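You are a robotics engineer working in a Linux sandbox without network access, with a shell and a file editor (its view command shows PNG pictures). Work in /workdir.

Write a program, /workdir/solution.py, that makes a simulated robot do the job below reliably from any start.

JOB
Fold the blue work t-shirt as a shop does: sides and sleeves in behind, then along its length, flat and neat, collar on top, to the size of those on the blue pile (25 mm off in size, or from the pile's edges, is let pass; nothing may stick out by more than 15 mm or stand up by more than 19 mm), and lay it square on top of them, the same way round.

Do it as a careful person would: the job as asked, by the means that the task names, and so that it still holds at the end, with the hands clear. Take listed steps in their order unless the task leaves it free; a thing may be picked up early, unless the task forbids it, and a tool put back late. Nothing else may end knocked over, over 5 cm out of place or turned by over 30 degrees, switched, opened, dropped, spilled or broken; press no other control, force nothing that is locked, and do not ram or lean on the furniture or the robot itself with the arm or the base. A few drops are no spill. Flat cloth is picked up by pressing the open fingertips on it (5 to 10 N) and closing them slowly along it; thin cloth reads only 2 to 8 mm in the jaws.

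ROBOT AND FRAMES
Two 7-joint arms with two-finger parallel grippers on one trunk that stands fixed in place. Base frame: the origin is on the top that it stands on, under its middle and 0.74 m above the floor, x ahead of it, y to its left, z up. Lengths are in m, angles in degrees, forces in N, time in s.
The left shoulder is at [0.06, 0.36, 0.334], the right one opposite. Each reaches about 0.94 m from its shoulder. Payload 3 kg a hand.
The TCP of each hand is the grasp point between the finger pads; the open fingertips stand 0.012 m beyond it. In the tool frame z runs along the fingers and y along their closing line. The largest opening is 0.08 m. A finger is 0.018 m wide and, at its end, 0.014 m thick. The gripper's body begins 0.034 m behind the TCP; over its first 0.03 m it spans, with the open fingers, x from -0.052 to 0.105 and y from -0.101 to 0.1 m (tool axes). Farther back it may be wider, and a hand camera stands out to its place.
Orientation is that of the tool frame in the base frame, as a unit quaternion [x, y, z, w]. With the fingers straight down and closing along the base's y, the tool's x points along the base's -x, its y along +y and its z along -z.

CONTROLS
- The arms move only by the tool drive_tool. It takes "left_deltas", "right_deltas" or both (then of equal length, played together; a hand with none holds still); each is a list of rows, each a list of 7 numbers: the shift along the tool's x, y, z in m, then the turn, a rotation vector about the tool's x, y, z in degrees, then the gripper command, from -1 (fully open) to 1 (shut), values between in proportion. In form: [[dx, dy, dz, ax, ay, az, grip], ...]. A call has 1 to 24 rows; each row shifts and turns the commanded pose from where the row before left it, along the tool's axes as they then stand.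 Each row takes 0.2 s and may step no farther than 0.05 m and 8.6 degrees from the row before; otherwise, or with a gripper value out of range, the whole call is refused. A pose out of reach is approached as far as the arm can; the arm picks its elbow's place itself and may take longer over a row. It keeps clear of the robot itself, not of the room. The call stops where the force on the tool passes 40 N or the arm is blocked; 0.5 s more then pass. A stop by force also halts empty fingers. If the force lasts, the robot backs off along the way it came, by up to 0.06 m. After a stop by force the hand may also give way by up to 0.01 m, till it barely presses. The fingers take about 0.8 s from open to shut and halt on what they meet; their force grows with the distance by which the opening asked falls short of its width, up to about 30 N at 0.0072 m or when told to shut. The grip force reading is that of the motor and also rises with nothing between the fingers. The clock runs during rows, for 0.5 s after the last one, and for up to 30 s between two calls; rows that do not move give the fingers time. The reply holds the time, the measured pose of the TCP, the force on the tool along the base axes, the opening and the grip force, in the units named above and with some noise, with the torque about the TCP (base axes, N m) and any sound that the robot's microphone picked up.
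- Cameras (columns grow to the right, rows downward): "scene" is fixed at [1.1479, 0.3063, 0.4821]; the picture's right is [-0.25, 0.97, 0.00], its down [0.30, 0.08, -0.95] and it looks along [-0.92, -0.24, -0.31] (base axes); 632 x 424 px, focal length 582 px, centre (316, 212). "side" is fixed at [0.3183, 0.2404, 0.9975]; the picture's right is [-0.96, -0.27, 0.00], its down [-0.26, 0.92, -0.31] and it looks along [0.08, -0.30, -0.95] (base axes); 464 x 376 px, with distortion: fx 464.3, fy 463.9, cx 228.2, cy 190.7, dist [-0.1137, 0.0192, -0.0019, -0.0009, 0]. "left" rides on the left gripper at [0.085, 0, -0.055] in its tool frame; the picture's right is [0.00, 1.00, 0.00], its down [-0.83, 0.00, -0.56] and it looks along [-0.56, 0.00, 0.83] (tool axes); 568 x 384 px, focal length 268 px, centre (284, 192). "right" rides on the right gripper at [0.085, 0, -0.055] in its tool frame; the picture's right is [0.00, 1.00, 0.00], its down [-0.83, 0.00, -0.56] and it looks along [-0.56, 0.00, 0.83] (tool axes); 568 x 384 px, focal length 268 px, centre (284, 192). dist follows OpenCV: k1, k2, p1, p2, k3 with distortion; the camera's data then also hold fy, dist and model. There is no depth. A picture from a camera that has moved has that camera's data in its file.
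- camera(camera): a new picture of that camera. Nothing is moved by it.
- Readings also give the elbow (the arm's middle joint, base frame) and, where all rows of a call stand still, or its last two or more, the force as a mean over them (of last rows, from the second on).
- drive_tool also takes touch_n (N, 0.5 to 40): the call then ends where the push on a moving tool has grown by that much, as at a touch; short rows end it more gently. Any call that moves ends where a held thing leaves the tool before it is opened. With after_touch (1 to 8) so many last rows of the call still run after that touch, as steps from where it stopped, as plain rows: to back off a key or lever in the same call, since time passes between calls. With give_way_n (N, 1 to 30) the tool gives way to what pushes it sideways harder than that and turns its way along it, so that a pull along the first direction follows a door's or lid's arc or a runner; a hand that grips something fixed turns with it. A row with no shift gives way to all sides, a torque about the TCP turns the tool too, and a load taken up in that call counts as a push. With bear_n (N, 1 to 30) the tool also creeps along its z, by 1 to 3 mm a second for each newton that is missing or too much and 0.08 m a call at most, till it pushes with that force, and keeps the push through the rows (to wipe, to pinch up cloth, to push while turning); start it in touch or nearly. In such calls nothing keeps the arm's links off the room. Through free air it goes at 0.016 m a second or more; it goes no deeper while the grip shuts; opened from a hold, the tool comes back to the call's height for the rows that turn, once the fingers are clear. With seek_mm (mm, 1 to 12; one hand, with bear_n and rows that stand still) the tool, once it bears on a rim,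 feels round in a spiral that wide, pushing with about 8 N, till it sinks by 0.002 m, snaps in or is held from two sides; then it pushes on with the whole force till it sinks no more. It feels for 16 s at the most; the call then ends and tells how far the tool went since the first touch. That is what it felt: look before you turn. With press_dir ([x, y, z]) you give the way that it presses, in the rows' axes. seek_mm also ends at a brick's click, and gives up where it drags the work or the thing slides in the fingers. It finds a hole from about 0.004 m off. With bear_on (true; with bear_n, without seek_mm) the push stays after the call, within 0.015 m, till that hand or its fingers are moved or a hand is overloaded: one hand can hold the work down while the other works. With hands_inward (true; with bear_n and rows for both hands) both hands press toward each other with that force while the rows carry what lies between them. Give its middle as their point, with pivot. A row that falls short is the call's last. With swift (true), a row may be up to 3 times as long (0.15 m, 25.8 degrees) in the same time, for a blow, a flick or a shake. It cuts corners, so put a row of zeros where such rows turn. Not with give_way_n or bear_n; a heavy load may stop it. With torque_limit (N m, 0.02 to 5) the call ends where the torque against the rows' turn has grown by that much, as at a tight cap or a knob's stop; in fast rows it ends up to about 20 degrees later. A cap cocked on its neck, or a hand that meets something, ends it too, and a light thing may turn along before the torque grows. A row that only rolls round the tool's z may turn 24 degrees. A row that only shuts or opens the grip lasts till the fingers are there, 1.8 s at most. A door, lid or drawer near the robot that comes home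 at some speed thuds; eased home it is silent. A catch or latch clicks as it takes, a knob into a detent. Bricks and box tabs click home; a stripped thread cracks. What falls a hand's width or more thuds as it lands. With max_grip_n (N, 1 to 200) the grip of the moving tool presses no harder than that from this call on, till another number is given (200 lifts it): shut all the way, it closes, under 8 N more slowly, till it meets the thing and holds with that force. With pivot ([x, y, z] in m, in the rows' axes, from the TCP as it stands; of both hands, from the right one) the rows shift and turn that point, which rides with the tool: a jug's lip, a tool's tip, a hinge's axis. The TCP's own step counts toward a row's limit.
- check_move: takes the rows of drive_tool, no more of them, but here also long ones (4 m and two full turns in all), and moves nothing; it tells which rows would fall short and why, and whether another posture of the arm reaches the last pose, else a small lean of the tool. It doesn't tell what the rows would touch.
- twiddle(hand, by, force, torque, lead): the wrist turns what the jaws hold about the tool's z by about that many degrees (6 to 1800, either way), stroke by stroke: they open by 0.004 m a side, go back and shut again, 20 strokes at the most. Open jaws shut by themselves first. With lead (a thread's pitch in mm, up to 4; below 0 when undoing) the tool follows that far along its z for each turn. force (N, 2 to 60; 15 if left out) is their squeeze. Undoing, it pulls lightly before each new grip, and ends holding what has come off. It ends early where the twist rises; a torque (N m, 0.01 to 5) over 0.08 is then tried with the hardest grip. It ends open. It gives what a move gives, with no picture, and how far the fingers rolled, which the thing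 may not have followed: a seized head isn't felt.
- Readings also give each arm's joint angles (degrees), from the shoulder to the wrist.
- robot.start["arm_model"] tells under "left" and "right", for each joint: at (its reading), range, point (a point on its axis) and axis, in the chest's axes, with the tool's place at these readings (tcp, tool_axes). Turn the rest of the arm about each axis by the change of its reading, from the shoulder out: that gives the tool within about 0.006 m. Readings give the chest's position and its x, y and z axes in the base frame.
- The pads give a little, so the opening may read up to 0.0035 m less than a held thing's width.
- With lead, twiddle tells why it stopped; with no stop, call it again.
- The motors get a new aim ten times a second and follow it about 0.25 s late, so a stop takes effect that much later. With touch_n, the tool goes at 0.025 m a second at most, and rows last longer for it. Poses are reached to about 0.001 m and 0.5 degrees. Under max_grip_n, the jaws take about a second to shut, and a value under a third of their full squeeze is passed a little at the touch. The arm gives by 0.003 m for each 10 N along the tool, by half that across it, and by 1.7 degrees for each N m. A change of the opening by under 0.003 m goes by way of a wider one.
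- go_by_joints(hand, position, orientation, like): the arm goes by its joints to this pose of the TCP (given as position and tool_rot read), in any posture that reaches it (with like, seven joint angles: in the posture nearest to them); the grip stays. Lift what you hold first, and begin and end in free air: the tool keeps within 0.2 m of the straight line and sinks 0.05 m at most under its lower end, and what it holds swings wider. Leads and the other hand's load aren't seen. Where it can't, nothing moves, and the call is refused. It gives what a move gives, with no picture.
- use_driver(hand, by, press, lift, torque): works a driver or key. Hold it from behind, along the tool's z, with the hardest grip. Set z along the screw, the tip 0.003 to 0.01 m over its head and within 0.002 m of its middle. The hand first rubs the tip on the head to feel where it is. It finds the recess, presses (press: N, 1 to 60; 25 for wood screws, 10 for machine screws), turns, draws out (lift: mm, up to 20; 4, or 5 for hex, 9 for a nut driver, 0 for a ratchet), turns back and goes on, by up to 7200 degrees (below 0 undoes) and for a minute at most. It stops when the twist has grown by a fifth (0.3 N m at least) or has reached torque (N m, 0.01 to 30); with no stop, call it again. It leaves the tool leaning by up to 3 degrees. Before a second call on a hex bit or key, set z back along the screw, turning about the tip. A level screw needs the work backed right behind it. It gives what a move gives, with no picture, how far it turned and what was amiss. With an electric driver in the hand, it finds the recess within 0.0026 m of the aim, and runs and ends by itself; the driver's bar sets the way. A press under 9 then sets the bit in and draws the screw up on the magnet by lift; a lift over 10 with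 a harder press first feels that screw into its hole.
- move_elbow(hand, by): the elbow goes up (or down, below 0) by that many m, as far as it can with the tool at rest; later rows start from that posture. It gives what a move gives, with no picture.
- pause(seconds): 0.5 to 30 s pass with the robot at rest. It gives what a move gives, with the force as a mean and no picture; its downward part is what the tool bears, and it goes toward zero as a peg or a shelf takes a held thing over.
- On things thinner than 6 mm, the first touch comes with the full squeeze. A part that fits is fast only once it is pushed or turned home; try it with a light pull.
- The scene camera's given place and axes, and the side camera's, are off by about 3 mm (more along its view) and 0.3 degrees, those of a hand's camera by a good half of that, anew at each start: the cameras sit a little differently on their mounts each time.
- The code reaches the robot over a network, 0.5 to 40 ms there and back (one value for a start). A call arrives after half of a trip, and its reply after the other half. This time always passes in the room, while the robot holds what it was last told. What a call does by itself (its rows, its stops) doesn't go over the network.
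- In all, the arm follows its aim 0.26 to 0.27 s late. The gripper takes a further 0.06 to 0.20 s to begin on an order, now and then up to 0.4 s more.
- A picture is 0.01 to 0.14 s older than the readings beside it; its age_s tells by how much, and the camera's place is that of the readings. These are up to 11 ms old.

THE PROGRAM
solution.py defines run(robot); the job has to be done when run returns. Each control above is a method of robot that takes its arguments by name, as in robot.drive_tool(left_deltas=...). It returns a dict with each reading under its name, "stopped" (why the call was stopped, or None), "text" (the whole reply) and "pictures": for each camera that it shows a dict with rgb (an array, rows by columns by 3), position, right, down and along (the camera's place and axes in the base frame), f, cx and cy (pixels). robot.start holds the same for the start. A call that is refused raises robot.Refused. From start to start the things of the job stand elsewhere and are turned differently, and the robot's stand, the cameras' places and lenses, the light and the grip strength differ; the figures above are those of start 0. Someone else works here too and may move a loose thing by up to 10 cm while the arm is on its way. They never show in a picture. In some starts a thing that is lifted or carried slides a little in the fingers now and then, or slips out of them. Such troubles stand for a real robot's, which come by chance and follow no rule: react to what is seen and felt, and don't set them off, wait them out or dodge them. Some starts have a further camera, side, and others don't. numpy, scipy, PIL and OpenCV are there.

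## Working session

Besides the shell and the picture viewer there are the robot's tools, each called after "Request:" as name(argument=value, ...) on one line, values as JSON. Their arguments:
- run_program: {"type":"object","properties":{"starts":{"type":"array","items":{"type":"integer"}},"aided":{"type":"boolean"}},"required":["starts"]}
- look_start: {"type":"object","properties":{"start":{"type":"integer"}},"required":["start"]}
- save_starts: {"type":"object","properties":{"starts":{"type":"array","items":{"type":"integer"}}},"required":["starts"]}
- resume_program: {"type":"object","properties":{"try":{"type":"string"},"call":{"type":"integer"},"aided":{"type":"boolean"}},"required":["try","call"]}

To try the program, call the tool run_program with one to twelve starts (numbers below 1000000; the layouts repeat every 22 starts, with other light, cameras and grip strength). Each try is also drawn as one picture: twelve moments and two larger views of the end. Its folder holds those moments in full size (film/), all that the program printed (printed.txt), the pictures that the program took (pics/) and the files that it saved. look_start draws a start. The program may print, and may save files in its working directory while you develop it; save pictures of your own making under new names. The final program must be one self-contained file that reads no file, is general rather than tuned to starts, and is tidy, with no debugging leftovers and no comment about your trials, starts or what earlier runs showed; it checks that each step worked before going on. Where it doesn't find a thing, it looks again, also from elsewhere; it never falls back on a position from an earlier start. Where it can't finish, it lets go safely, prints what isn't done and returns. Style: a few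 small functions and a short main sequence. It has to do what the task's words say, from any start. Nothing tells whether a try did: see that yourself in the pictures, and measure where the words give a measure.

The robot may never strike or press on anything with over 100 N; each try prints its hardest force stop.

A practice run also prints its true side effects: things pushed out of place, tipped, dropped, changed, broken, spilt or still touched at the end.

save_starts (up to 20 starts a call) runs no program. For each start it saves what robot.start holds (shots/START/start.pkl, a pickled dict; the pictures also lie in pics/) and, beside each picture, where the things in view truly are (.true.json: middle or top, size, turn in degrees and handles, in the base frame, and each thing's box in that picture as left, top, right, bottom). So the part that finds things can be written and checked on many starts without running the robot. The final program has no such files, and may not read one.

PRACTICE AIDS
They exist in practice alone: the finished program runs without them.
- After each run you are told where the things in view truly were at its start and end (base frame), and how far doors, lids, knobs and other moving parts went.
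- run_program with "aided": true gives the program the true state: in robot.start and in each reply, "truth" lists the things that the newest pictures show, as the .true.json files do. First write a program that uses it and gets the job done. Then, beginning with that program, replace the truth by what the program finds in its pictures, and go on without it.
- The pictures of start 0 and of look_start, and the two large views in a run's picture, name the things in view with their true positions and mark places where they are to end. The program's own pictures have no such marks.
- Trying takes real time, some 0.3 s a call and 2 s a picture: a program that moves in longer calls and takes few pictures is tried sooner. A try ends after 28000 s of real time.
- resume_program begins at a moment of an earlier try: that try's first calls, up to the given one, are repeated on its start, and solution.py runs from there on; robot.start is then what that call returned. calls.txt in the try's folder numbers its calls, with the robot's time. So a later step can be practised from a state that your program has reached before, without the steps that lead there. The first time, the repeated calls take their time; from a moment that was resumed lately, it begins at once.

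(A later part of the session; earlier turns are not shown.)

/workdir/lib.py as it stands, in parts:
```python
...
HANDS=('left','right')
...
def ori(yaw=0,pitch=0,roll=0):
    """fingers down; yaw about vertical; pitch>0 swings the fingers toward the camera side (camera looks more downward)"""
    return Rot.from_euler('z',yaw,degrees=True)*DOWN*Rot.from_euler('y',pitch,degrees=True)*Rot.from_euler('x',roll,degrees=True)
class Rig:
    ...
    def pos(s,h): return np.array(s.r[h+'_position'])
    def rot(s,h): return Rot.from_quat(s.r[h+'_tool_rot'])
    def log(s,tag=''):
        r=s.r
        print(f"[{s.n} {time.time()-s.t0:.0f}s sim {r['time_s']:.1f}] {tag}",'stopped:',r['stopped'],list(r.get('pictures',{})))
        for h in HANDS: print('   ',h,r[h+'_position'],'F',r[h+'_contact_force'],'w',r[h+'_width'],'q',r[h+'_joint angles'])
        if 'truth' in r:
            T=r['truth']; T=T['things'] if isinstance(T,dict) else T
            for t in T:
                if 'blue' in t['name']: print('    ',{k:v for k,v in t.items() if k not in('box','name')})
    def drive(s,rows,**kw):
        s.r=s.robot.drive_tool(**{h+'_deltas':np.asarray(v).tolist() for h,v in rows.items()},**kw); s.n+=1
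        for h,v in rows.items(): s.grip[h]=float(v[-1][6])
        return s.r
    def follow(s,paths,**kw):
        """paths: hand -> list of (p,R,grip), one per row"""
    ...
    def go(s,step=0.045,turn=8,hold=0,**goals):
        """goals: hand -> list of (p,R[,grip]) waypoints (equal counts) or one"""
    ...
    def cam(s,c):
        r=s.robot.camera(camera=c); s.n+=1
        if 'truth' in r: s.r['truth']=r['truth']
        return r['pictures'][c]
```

View /workdir/runs/004_start0/film.png

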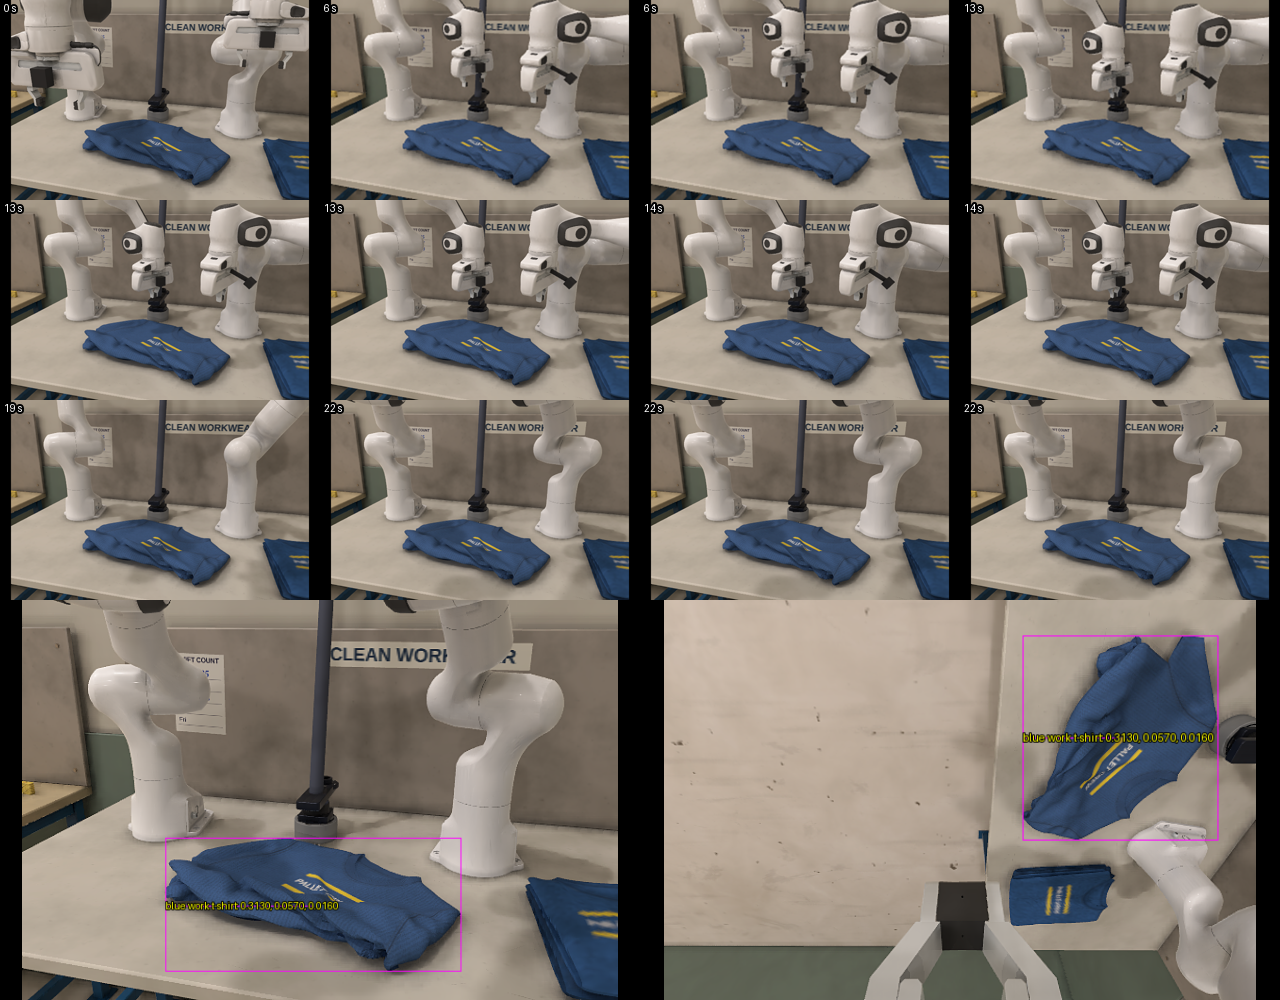

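```bash
cd /workdir; python3 - <<'E'
import re
s=open('lib.py').read()
s=s.replace("""        for h in HANDS: print('   ',h,r[h+'_position'],'F',r[h+'_contact_force'],'w',r[h+'_width'],'q',r[h+'_joint angles'])
        if 'truth' in r:""","""        for h in HANDS: print('   ',h,r[h+'_position'],'F',r[h+'_contact_force'],'w',r[h+'_width'],'q',np.round(r[h+'_joint angles']).astype(int))
        for l in r['text'].split('\\n'):
            if not l.startswith(('time_s','left_','right_','chest')) and 'joints allow' not in l: print('    !',l[:300])
        if 'truth' in r and truth:""").replace("def log(s,tag=''):","def log(s,tag='',truth=False):").replace("if k not in('box','name')","if k not in('box','name','corners')").replace(",list(r.get('pictures',{})))",")")
s+='''
    def pinch(s,hands,force=7,n=10,touch=3):
        for h in hands:
            d=s.rot(h).inv().apply([0,0,-0.005])
            s.drive({h:[[*d,0,0,0,s.grip[h]]]*16},touch_n=touch); s.log('touch')
        s.drive({h:[[0,0,0,0,0,0,a] for a in [s.grip[h]]*3+list(np.linspace(s.grip[h],1,n))+[1]*3] for h in hands},bear_n=force); s.log('pinch')
    def setgrip(s,hands,g,n=4,hold=1):
        s.drive({h:[[0,0,0,0,0,0,a] for a in list(np.linspace(s.grip[h],g,n+1)[1:])+[g]*hold] for h in hands})
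'''
open('lib.py','w').write(s)
E
cat > sheet.py <<'E'
import sys,glob,cv2,numpy as np
def sheet(files,out,cols=3,w=632,h=424):
    ims=[]
    for f in files:
        im=cv2.imread(f); k=min(w/im.shape[1],h/im.shape[0]); im=cv2.resize(im,None,fx=k,fy=k,interpolation=cv2.INTER_AREA if k<1 else cv2.INTER_LINEAR); c=np.zeros((h,w,3),np.uint8); c[:im.shape[0],:im.shape[1]]=im[:h,:w]
        cv2.putText(c,f.split('/')[-1][:-4],(5,18),0,.6,(0,0,255),2); ims.append(c)
    while len(ims)%cols: ims.append(np.zeros((h,w,3),np.uint8))
    cv2.imwrite(out,np.vstack([np.hstack(ims[i:i+cols]) for i in range(0,len(ims),cols)]))
if __name__=='__main__':
    d=sys.argv[1]
    d=sorted(glob.glob('runs/*'))[-1] if d=='last' else glob.glob(f'runs/{int(d):03d}_*')[0]
    pat=sys.argv[2] if len(sys.argv)>2 else '*'
    cols=int(sys.argv[3]) if len(sys.argv)>3 else 3
    w=int(sys.argv[4]) if len(sys.argv)>4 else 520
    fs=[f for p in pat.split(',') for f in glob.glob(f'{d}/pics/{p}.png') if not f.split('/')[-1].startswith('000')]
    fs=sorted(set(fs)); print(d,len(fs)); sheet(fs,'pics/s.png',cols,w,w*424//632)
E
cat > solution.py <<'E'
import sys; sys.path.insert(0,'/workdir')
from lib import *
def run(robot):
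    g=Rig(robot)
    g.go(left=([0.45,0.35,0.35],ori(-90,0)),right=([0.25,0.05,0.3],ori(0))); g.log('look')
    g.go(left=([0.40,0.35,0.12],ori(-110,-20)),right=([0.22,0.08,0.06],ori(0))); g.log('look')
    g.cam('left')
    g.pinch(['right'])
    g.cam('left');g.cam('right');g.cam('scene')
    g.go(right=([0.22,0.08,0.08],None),step=0.02); g.log('lift')
    g.cam('left');g.cam('scene')
    g.go(left=([0.45,0.35,0.35],ori(-90,0)),right=([0.33,-0.05,0.04],ori(20)),step=0.02); g.log('drag')
    g.cam('left');g.cam('scene')
    g.setgrip(['right'],-0.5); g.go(right=([0.4,-0.25,0.3],None)); g.log('released')
    g.cam('left');g.cam('scene');g.cam('side'); g.log('end',True)
E
```

```text
(no output)
```

Request:
run_program(starts=[0], aided=true)

```text
start 0: the program ran to its end; ended at 22 s after 19 calls; force stops 0; side effects: none; picture: runs/005_start0/film.png
truly, at the start (base frame, m): blue work t-shirt middle [0.313, 0.057, 0.016], its own corners (two of the hem, then the upper outer ends) [[0.307, -0.207, 0.002], [0.347, 0.244, 0.002], [0.387, 0.236, 0.029], [0.187, -0.102, 0.001]], the middle of its top edge [0.14, 0.18, 0.002], 45% lying open; folded work t-shirt middle [0.305, 0.6, 0.029], turned 96.0 degrees; folded work t-shirt middle [0.291, 0.588, 0.009], turned 94.0 degrees
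truly, at the end (base frame, m): blue work t-shirt middle [0.334, 0.021, 0.02], its own corners (two of the hem, then the upper outer ends) [[0.304, -0.217, 0.002], [0.322, 0.182, 0.003], [0.36, 0.204, 0.028], [0.22, -0.085, 0.001]], the middle of its top edge [0.235, -0.004, 0.023], 30% lying open; folded work t-shirt middle [0.305, 0.6, 0.029], turned 96.0 degrees; folded work t-shirt middle [0.291, 0.588, 0.009], turned 94.0 degrees
[1 3s sim 3.0] look stopped: None
    left [0.4505, 0.3503, 0.3491] F [0.1, -0.3, -0.4] w 0.0801 q [ 17 -29 -14 144  -8  65 -82]
    right [0.2506, 0.0503, 0.3006] F [0.5, -0.7, 0.4] w 0.0799 q [ 42 -15  23 139   7  55  60]
[2 4s sim 4.9] look stopped: None
    left [0.3979, 0.35, 0.1186] F [-0.2, -0.8, 0.4] w 0.0801 q [  35   -6  -40  161   27   34 -138]
    right [0.2176, 0.0798, 0.0633] F [0.2, 0.4, -0.3] w 0.0799 q [ 49  20  18 142 -18  20  84]
[4 29s sim 7.6] touch stopped: stopped in row 11 (right hand): the force on the tool changed by as much as was asked; the commanded pose now lies on the row's line, as far along as the tool got
    left [0.3979, 0.3499, 0.1188] F [-0.2, -0.3, 0.3] w 0.0801 q [  35   -6  -40  161   27   34 -138]
    right [0.2185, 0.0804, 0.0153] F [0.5, 0.5, 2.7] w 0.0799 q [ 54  28  12 140 -24  14  88]
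    ! stopped in row 11 (right hand): the force on the tool changed by as much as was asked; the commanded pose now lies on the row's line, as far along as the tool got
[5 134s sim 13.5] pinch stopped: None
    left [0.3979, 0.3499, 0.1188] F [0.5, -0.4, -0.7] w 0.0801 q [  35   -6  -40  161   27   34 -138]
    right [0.2192, 0.0808, 0.0149] F [-0.2, -1.7, 5.7] w 0.0041 q [ 54  28  12 140 -24  14  88]
[9 166s sim 14.9] lift stopped: None
    left [0.3979, 0.3498, 0.1187] F [0.3, -0.1, -0.3] w 0.0801 q [  35   -6  -40  161   27   34 -138]
    right [0.2197, 0.0794, 0.0782] F [0.9, 0.2, -1.3] w 0.0041 q [ 47  17  20 143 -15  22  81]
[12 230s sim 17.9] drag stopped: None
    left [0.4519, 0.3497, 0.3493] F [-0.4, 0.8, 1.3] w 0.0801 q [ 18 -29 -14 144  -8  64 -82]
    right [0.3307, -0.0487, 0.0392] F [0.2, 0.0, -0.5] w 0.0041 q [ 29  19  15 151 -24  11  47]
[16 319s sim 22.1] released stopped: None
    left [0.4519, 0.3496, 0.349] F [-0.9, 0.6, -0.3] w 0.0801 q [ 18 -29 -14 144  -8  64 -82]
    right [0.3989, -0.2482, 0.3025] F [0.0, -0.8, 0.1] w 0.0602 q [  6 -33  11 155   8  58  -8]
[19 322s sim 22.1] end stopped: None
    left [0.4519, 0.3496, 0.349] F [-0.9, 0.6, -0.3] w 0.0801 q [ 18 -29 -14 144  -8  64 -82]
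    right [0.3989, -0.2482, 0.3025] F [0.0, -0.8, 0.1] w 0.0602 q [  6 -33  11 155   8  58  -8]
     {'centre': [0.334, 0.021, 0.02], 'top_z': 0.071, 'own_corners': [[0.304, -0.217, 0.002], [0.322, 0.182, 0.003], [0.36, 0.204, 0.028], [0.22, -0.085, 0.001]], 'lies_open': 0.3, 'neck': [0.235, -0.004, 0.023]}
```

```bash
cd /workdir; python3 sheet.py last '*' 4 480
```

```text
runs/005_start0 11
```

View /workdir/pics/s.png

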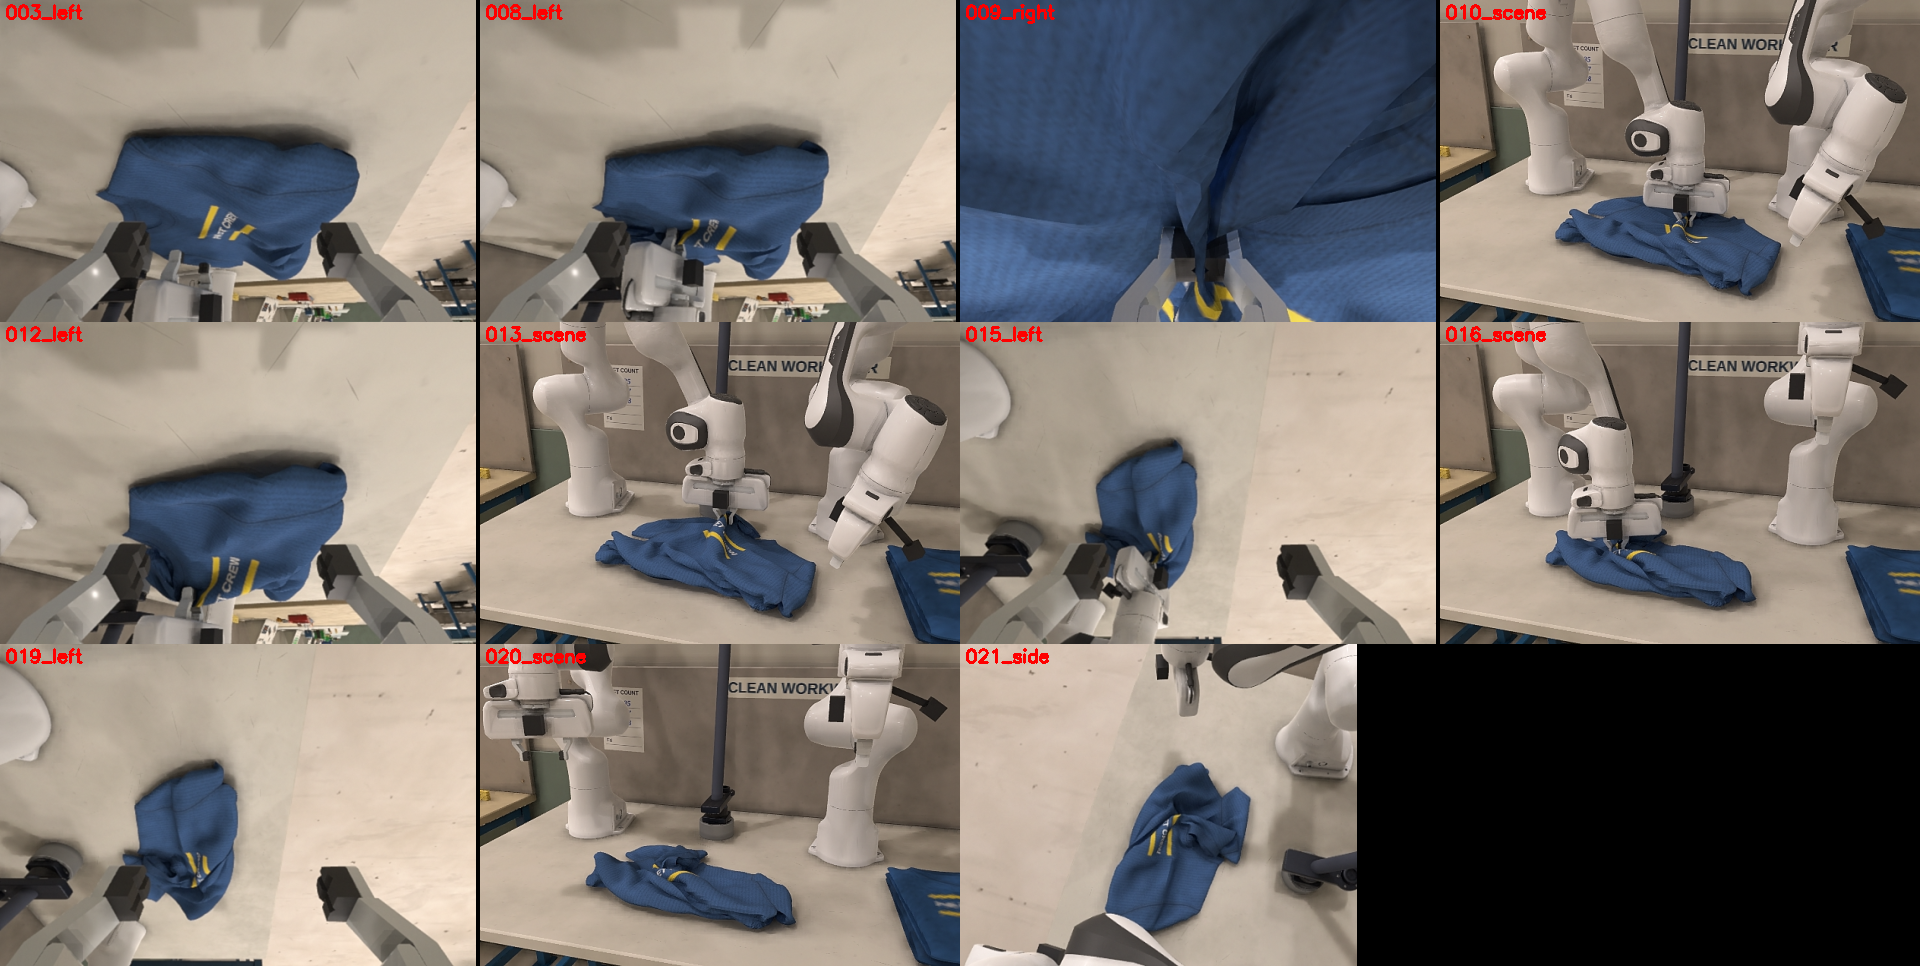

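```bash
cd /workdir; cat >> lib.py <<'E'
def truth(g,name='blue'):
    T=g.r['truth']; T=T['things'] if isinstance(T,dict) else T
    return [t for t in T if name in t['name']]
def G(w): return 1-w/0.04
def shirt_frame(g):
    t=truth(g)[0]; c=np.array(t['own_corners'])[:,:2]; v=c[1]-c[0]
    a=np.arctan2(v[1],v[0])-np.arctan2(0.452,-0.024)-np.radians(25.6)
    return np.array(t['neck'][:2]),np.array([np.cos(a),np.sin(a)]),np.array([-np.sin(a),np.cos(a)]),np.degrees(a)
def fastpinch(g,hands,z=0.0135,n=5,w=None):
    paths={}
    for h in hands:
        p,R=g.pos(h),g.rot(h); q=np.array([p[0],p[1],z]); g0=g.grip[h]
        paths[h]=[(p+(q-p)*k,R,g0) for k in (0.5,0.85,1)]+[(q+[0,0,1e-4*(i%2)],R,a) for i,a in enumerate([g0]+list(np.linspace(g0,1,n+1)[1:])+[1])]
    g.follow(paths); g.log('fastpinch')
E
cat > solution.py <<'E'
import sys; sys.path.insert(0,'/workdir')
from lib import *
def run(robot):
    g=Rig(robot); print('wall',time.time())
    neck,d,u,a=shirt_frame(g); print(neck,a)
    if abs(neck[0]-0.14)<0.002:
        g.go(left=([0.3,0.6,0.35],ori(0,30),1)); g.cam('left')
        g.go(left=[([0.3,0.82,0.15],ori(0),1),([0.3,0.82,0.02],ori(0),1)]); g.log('beside')
        g.go(left=([0.3,0.72,0.02],None),step=0.005,touch_n=15); g.log('pushed')
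        g.go(left=([0.3,0.8,0.02],None));g.go(left=([0.3,0.6,0.35],ori(0,30),1)); g.cam('left'); print(truth(g,'folded'))
        print('wall',time.time()); return
    A=abs(neck[0]-0.211)<0.002
    L=neck+0.17*u+0.045*d; R=neck-0.17*u+0.045*d
    if A: OL,OR=ori(a,20),ori(a,0)
    else: OL,OR=ori(a-90,0),ori(a+90,0); L=L-0.015*d; R=R-0.015*d
    g.go(left=[([L[0]+0.1,L[1],0.2],OL,G(0.04)),([*L,0.04],OL)],right=[([R[0]+0.05,R[1],0.2],OR,G(0.04)),([*R,0.04],OR)]); g.log('over')
    fastpinch(g,HANDS)
    g.cam('left');g.cam('right')
    OL,OR=(ori(0),ori(0)) if A else (ori(-90),ori(90))
    g.go(left=[([L[0]+0.06,L[1],0.1],None),([0.45,0.175,0.5],OL),([0.66,0.175,0.5],OL)],right=[([R[0]+0.06,R[1],0.1],None),([0.45,-0.175,0.5],OR),([0.66,-0.175,0.5],OR)],hold=3); g.log('lift')
    g.cam('scene');g.cam('left'); g.log('',True)
    if A:
        g.go(left=[([0.66,0.175,0.12],None),([0.35,0.175,0.05],None),([0.16,0.1,0.02],ori(0,10))][:2],right=[([0.66,-0.175,0.12],None),([0.35,-0.175,0.05],None)]); g.log('drag')
        g.cam('scene')
        g.go(left=([0.17,0.07,0.02],ori(0,10)),right=([0.17,-0.28+0.0,0.02],ori(0,10)),step=0.04) if False else None
    g.cam('side'); g.log('end',True); print('wall',time.time())
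E
(sleep 100; top -b -n1 | head -15 > /tmp/top.txt) > /dev/null 2>&1 &
```

```text
(no output)
```

Request:
run_program(starts=[6,17,0], aided=true)

```text
start 6: the program ran to its end; ended at 14 s after 10 calls; force stops 1, the hardest at 40 N; side effects: none; picture: runs/006_start6/film.png
truly, at the start (base frame, m): blue work t-shirt middle [0.4, 0.058, 0.016], its own corners (two of the hem, then the upper outer ends) [[0.431, -0.204, 0.002], [0.407, 0.248, 0.002], [0.447, 0.246, 0.029], [0.298, -0.117, 0.001]], the middle of its top edge [0.211, 0.155, 0.002], 45% lying open; folded work t-shirt middle [0.306, 0.607, 0.029], turned 96.0 degrees; folded work t-shirt middle [0.292, 0.595, 0.009], turned 93.0 degrees
truly, at the end (base frame, m): blue work t-shirt middle [0.4, 0.058, 0.016], its own corners (two of the hem, then the upper outer ends) [[0.431, -0.204, 0.002], [0.407, 0.248, 0.002], [0.447, 0.246, 0.029], [0.298, -0.117, 0.001]], the middle of its top edge [0.211, 0.156, 0.002], 45% lying open; folded work t-shirt middle [0.292, 0.595, 0.009], turned 93.0 degrees; folded work t-shirt middle [0.306, 0.607, 0.029], turned 96.0 degrees
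wall 1797913638.2728736
[0.211 0.155] -25.6
[1 3s sim 3.2] over stopped: None
    left [0.3262, 0.2891, 0.0426] F [-0.1, 0.3, -0.1] w 0.0799 q [  7   8   8 164 -11  28  -1]
    right [0.1792, -0.0187, 0.0406] F [0.8, -0.1, 0.4] w 0.0801 q [ 55  14  10 160 -23   7 114]
[2 22s sim 4.6] fastpinch stopped: stopped in row 4 (left hand): the force on the tool passed its limit at 40 N (the readings are from after the stop); the commanded pose is now the measured one
    left [0.3267, 0.289, 0.0169] F [0.2, 0.4, 2.3] w 0.0799 q [  7  14   7 162 -13  24   1]
    right [0.1798, -0.0172, 0.0152] F [-0.3, 0.1, 1.4] w 0.0801 q [ 65  20   1 158 -20   2 111]
    ! stops so far: 1, the hardest at 40 N
    ! stopped in row 4 (left hand): the force on the tool passed its limit at 40 N (the readings are from after the stop); the commanded pose is now the measured one
[5 44s sim 9.6] lift stopped: None
    left [0.6568, 0.1754, 0.4979] F [0.4, -0.1, -0.8] w 0.0 q [ 5 14 14 77 -3 90 19]
    right [0.6618, -0.1741, 0.4972] F [0.1, 1.5, 0.1] w 0.0 q [ 29  15 -15  75   4  91  15]
    ! stops so far: 1, the hardest at 40 N
[7 46s sim 9.6]  stopped: None
    left [0.6568, 0.1754, 0.4979] F [0.4, -0.1, -0.8] w 0.0 q [ 5 14 14 77 -3 90 19]
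    right [0.6618, -0.1741, 0.4972] F [0.1, 1.5, 0.1] w 0.0 q [ 29  15 -15  75   4  91  15]
    ! stops so far: 1, the hardest at 40 N
     {'centre': [0.4, 0.058, 0.016], 'top_z': 0.058, 'own_corners': [[0.431, -0.204, 0.002], [0.407, 0.248, 0.002], [0.447, 0.246, 0.029], [0.298, -0.117, 0.001]], 'lies_open': 0.45, 'neck': [0.211, 0.156, 0.002]}
[8 63s sim 13.6] drag stopped: None
    left [0.3537, 0.173, 0.0527] F [1.9, -0.4, 0.3] w 0.0 q [ 20  10   9 164 -15   7  43]
    right [0.3503, -0.1754, 0.051] F [-0.6, 0.1, -0.8] w 0.0 q [ 43  10  -7 164  11   6  25]
    ! stops so far: 1, the hardest at 40 N
[10 68s sim 13.6] end stopped: None
    left [0.3537, 0.173, 0.0527] F [1.9, -0.4, 0.3] w 0.0 q [ 20  10   9 164 -15   7  43]
    right [0.3503, -0.1754, 0.051] F [-0.6, 0.1, -0.8] w 0.0 q [ 43  10  -7 164  11   6  25]
    ! stops so far: 1, the hardest at 40 N
     {'centre': [0.4, 0.058, 0.016], 'top_z': 0.058, 'own_corners': [[0.431, -0.204, 0.002], [0.407, 0.248, 0.002], [0.447, 0.246, 0.029], [0.298, -0.117, 0.001]], 'lies_open': 0.45, 'neck': [0.211, 0.156, 0.002]}
wall 1797913706.0441577

start 17: the program ran to its end; ended at 22 s after 8 calls; force stops 0; side effects: crew shirt is still touched; picture: runs/006_start17/film.png
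truly, at the start (base frame, m): blue work t-shirt middle [0.408, 0.102, 0.016], its own corners (two of the hem, then the upper outer ends) [[0.427, -0.162, 0.002], [0.424, 0.291, 0.002], [0.465, 0.287, 0.029], [0.298, -0.068, 0.001]], the middle of its top edge [0.224, 0.208, 0.002], 45% lying open
truly, at the end (base frame, m): blue work t-shirt middle [0.633, 0.002, 0.238], its own corners (two of the hem, then the upper outer ends) [[0.5, -0.236, 0.002], [0.499, 0.244, 0.009], [0.625, 0.219, 0.331], [0.625, -0.157, 0.337]], the middle of its top edge [0.624, -0.004, 0.479], 27% lying open
wall 1797913635.7567704
[0.224 0.208] -28.259962867507948
[1 6s sim 7.0] over stopped: None
    left [0.3279, 0.3437, 0.0409] F [-0.9, -0.4, 1.5] w 0.08 q [ -83  -32  114  167   92   29 -176]
    right [0.1707, 0.0447, 0.0389] F [-0.2, 0.0, 0.2] w 0.0801 q [ 54  20  15 150 -24  12  30]
[2 187s sim 17.0] fastpinch stopped: None
    left [0.3312, 0.3436, 0.0143] F [-0.7, -1.2, 9.0] w 0.0072 q [ -90  -39  122  163  100   33 -181]
    right [0.17, 0.0444, 0.0155] F [-0.8, 0.0, 2.9] w 0.0024 q [ 59  24  10 148 -28   9  34]
[5 290s sim 22.3] lift stopped: None
    left [0.6606, 0.1702, 0.498] F [-0.1, -0.3, -0.8] w 0.0032 q [-109  -39   95   72   40  101  -94]
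    right [0.661, -0.1766, 0.4969] F [-0.7, 1.3, -0.4] w 0.0024 q [ 22  14  -6  75   2  91 -74]
[7 294s sim 22.3]  stopped: None
    left [0.6606, 0.1702, 0.498] F [-0.1, -0.3, -0.8] w 0.0032 q [-109  -39   95   72   40  101  -94]
    right [0.661, -0.1766, 0.4969] F [-0.7, 1.3, -0.4] w 0.0024 q [ 22  14  -6  75   2  91 -74]
     {'centre': [0.632, 0.002, 0.238], 'top_z': 0.512, 'own_corners': [[0.5, -0.236, 0.002], [0.499, 0.244, 0.009], [0.624, 0.218, 0.331], [0.624, -0.159, 0.337]], 'lies_open': 0.27, 'neck': [0.624, -0.004, 0.479]}
[8 296s sim 22.3] end stopped: None
    left [0.6606, 0.1702, 0.498] F [-0.1, -0.3, -0.8] w 0.0032 q [-109  -39   95   72   40  101  -94]
    right [0.661, -0.1766, 0.4969] F [-0.7, 1.3, -0.4] w 0.0024 q [ 22  14  -6  75   2  91 -74]
     {'centre': [0.632, 0.002, 0.238], 'top_z': 0.511, 'own_corners': [[0.5, -0.236, 0.002], [0.499, 0.244, 0.009], [0.625, 0.219, 0.331], [0.625, -0.158, 0.337]], 'lies_open': 0.27, 'neck': [0.624, -0.004, 0.479]}
wall 1797913932.0490582

start 0: the program ran to its end; ended at 13 s after 7 calls; force stops 0; side effects: none; picture: runs/006_start0/film.png
truly, at the start (base frame, m): blue work t-shirt middle [0.313, 0.057, 0.016], its own corners (two of the hem, then the upper outer ends) [[0.307, -0.207, 0.002], [0.347, 0.244, 0.002], [0.387, 0.236, 0.029], [0.187, -0.102, 0.001]], the middle of its top edge [0.14, 0.18, 0.002], 45% lying open; folded work t-shirt middle [0.305, 0.6, 0.029], turned 96.0 degrees; folded work t-shirt middle [0.291, 0.588, 0.009], turned 94.0 degrees
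truly, at the end (base frame, m): blue work t-shirt middle [0.313, 0.057, 0.016], its own corners (two of the hem, then the upper outer ends) [[0.307, -0.207, 0.002], [0.347, 0.244, 0.002], [0.387, 0.236, 0.029], [0.187, -0.102, 0.001]], the middle of its top edge [0.14, 0.18, 0.002], 45% lying open; folded work t-shirt middle [0.304, 0.558, 0.029], turned 96.0 degrees; folded work t-shirt middle [0.29, 0.558, 0.009], turned 93.0 degrees
wall 1797913631.8976586
[0.14 0.18] -33.70780317007417
[3 5s sim 4.3] beside stopped: None
    left [0.3008, 0.8233, 0.0206] F [0.3, 0.5, 0.0] w 0.0 q [-39  33 -20 129  29  22 -83]
    right [0.6753, -0.035, 0.2982] F [0.7, 0.9, -0.6] w 0.0799 q [24 28  4 84 -2 68 29]
[4 11s sim 9.1] pushed stopped: None
    left [0.3008, 0.7183, 0.0202] F [-0.5, 1.5, 3.8] w 0.0 q [-34  25 -16 146  32  12 -80]
    right [0.6752, -0.0349, 0.2981] F [0.2, -0.2, -0.4] w 0.0799 q [24 28  4 84 -2 68 29]
[{'name': 'folded work t-shirt', 'centre': [0.304, 0.558, 0.029], 'size': [0.286, 0.372, 0.02], 'yaw': 96.0, 'tilt': 0, 'foot_top_z': [0.02, 0.039]}, {'name': 'folded work t-shirt', 'centre': [0.29, 0.558, 0.009], 'size': [0.286, 0.372, 0.02], 'yaw': 93.0, 'tilt': 0, 'foot_top_z': [-0.004, 0.022]}]
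wall 1797913648.4853187
```

```bash
cd /workdir; cat /tmp/top.txt; ls runs; grep wall runs/00[6-9]*/printed.txt
```

```text
top - 04:27:43 up 21 min,  0 users,  load average: 0.05, 0.01, 0.00
Tasks: 87 total, 1 running, 86 sleep, 0 d-sleep, 0 stopped, 0 zombie
%Cpu(s):  0.0 us,  0.0 sy,  0.0 ni, 97.7 id,  0.0 wa,  0.0 hi,  0.0 si,  2.3 st 
MiB Mem :   3984.8 total,   3548.7 free,    376.5 used,    274.8 buff/cache     
MiB Swap:      0.0 total,      0.0 free,      0.0 used.   3608.2 avail Mem 

  PID USER      PR  NI    VIRT    RES    SHR S  %CPU  %MEM     TIME+ COMMAND
 1178 root      20   0       0      0      0 I   5.0   0.0   0:00.39 kdamond.0
    1 root      10 -10   68932  15568  10164 S   0.0   0.4   0:04.27 process_a+
    2 root      20   0       0      0      0 S   0.0   0.0   0:00.00 kthreadd
    3 root      20   0       0      0      0 S   0.0   0.0   0:00.00 pool_work+
    4 root       0 -20       0      0      0 I   0.0   0.0   0:00.00 kworker/R+
    5 root       0 -20       0      0      0 I   0.0   0.0   0:00.00 kworker/R+
    6 root       0 -20       0      0      0 I   0.0   0.0   0:00.00 kworker/R+
    7 root       0 -20       0      0      0 I   0.0   0.0   0:00.00 kworker/R+
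002_start1
004_start0
005_start0
006_start0
006_start17
006_start6
runs/006_start0/printed.txt:wall 1797913631.8976586
runs/006_start0/printed.txt:wall 1797913648.4853187
runs/006_start17/printed.txt:wall 1797913635.7567704
runs/006_start17/printed.txt:wall 1797913932.0490582
runs/006_start6/printed.txt:wall 1797913638.2728736
runs/006_start6/printed.txt:wall 1797913706.0441577
```

```bash
cd /workdir; python3 - <<'E'
from sheet import sheet
import glob
fs=[f for f in sorted(glob.glob('runs/006_start17/pics/*.png')) if '/000' not in f]+[f for f in sorted(glob.glob('runs/006_start0/pics/*.png')) if '/000' not in f]
print(fs); sheet(fs,'pics/s.png',3)
E
cat runs/006_start17/calls.txt
```

```text
['runs/006_start17/pics/005_left.png', 'runs/006_start17/pics/006_right.png', 'runs/006_start17/pics/009_scene.png', 'runs/006_start17/pics/010_left.png', 'runs/006_start17/pics/011_side.png', 'runs/006_start0/pics/002_left.png', 'runs/006_start0/pics/008_left.png']
1 7.0 s drive_tool
2 17.0 s drive_tool
3 17.1 s camera
4 17.1 s camera
5 22.3 s drive_tool
6 22.3 s camera
7 22.4 s camera
8 22.4 s camera
```

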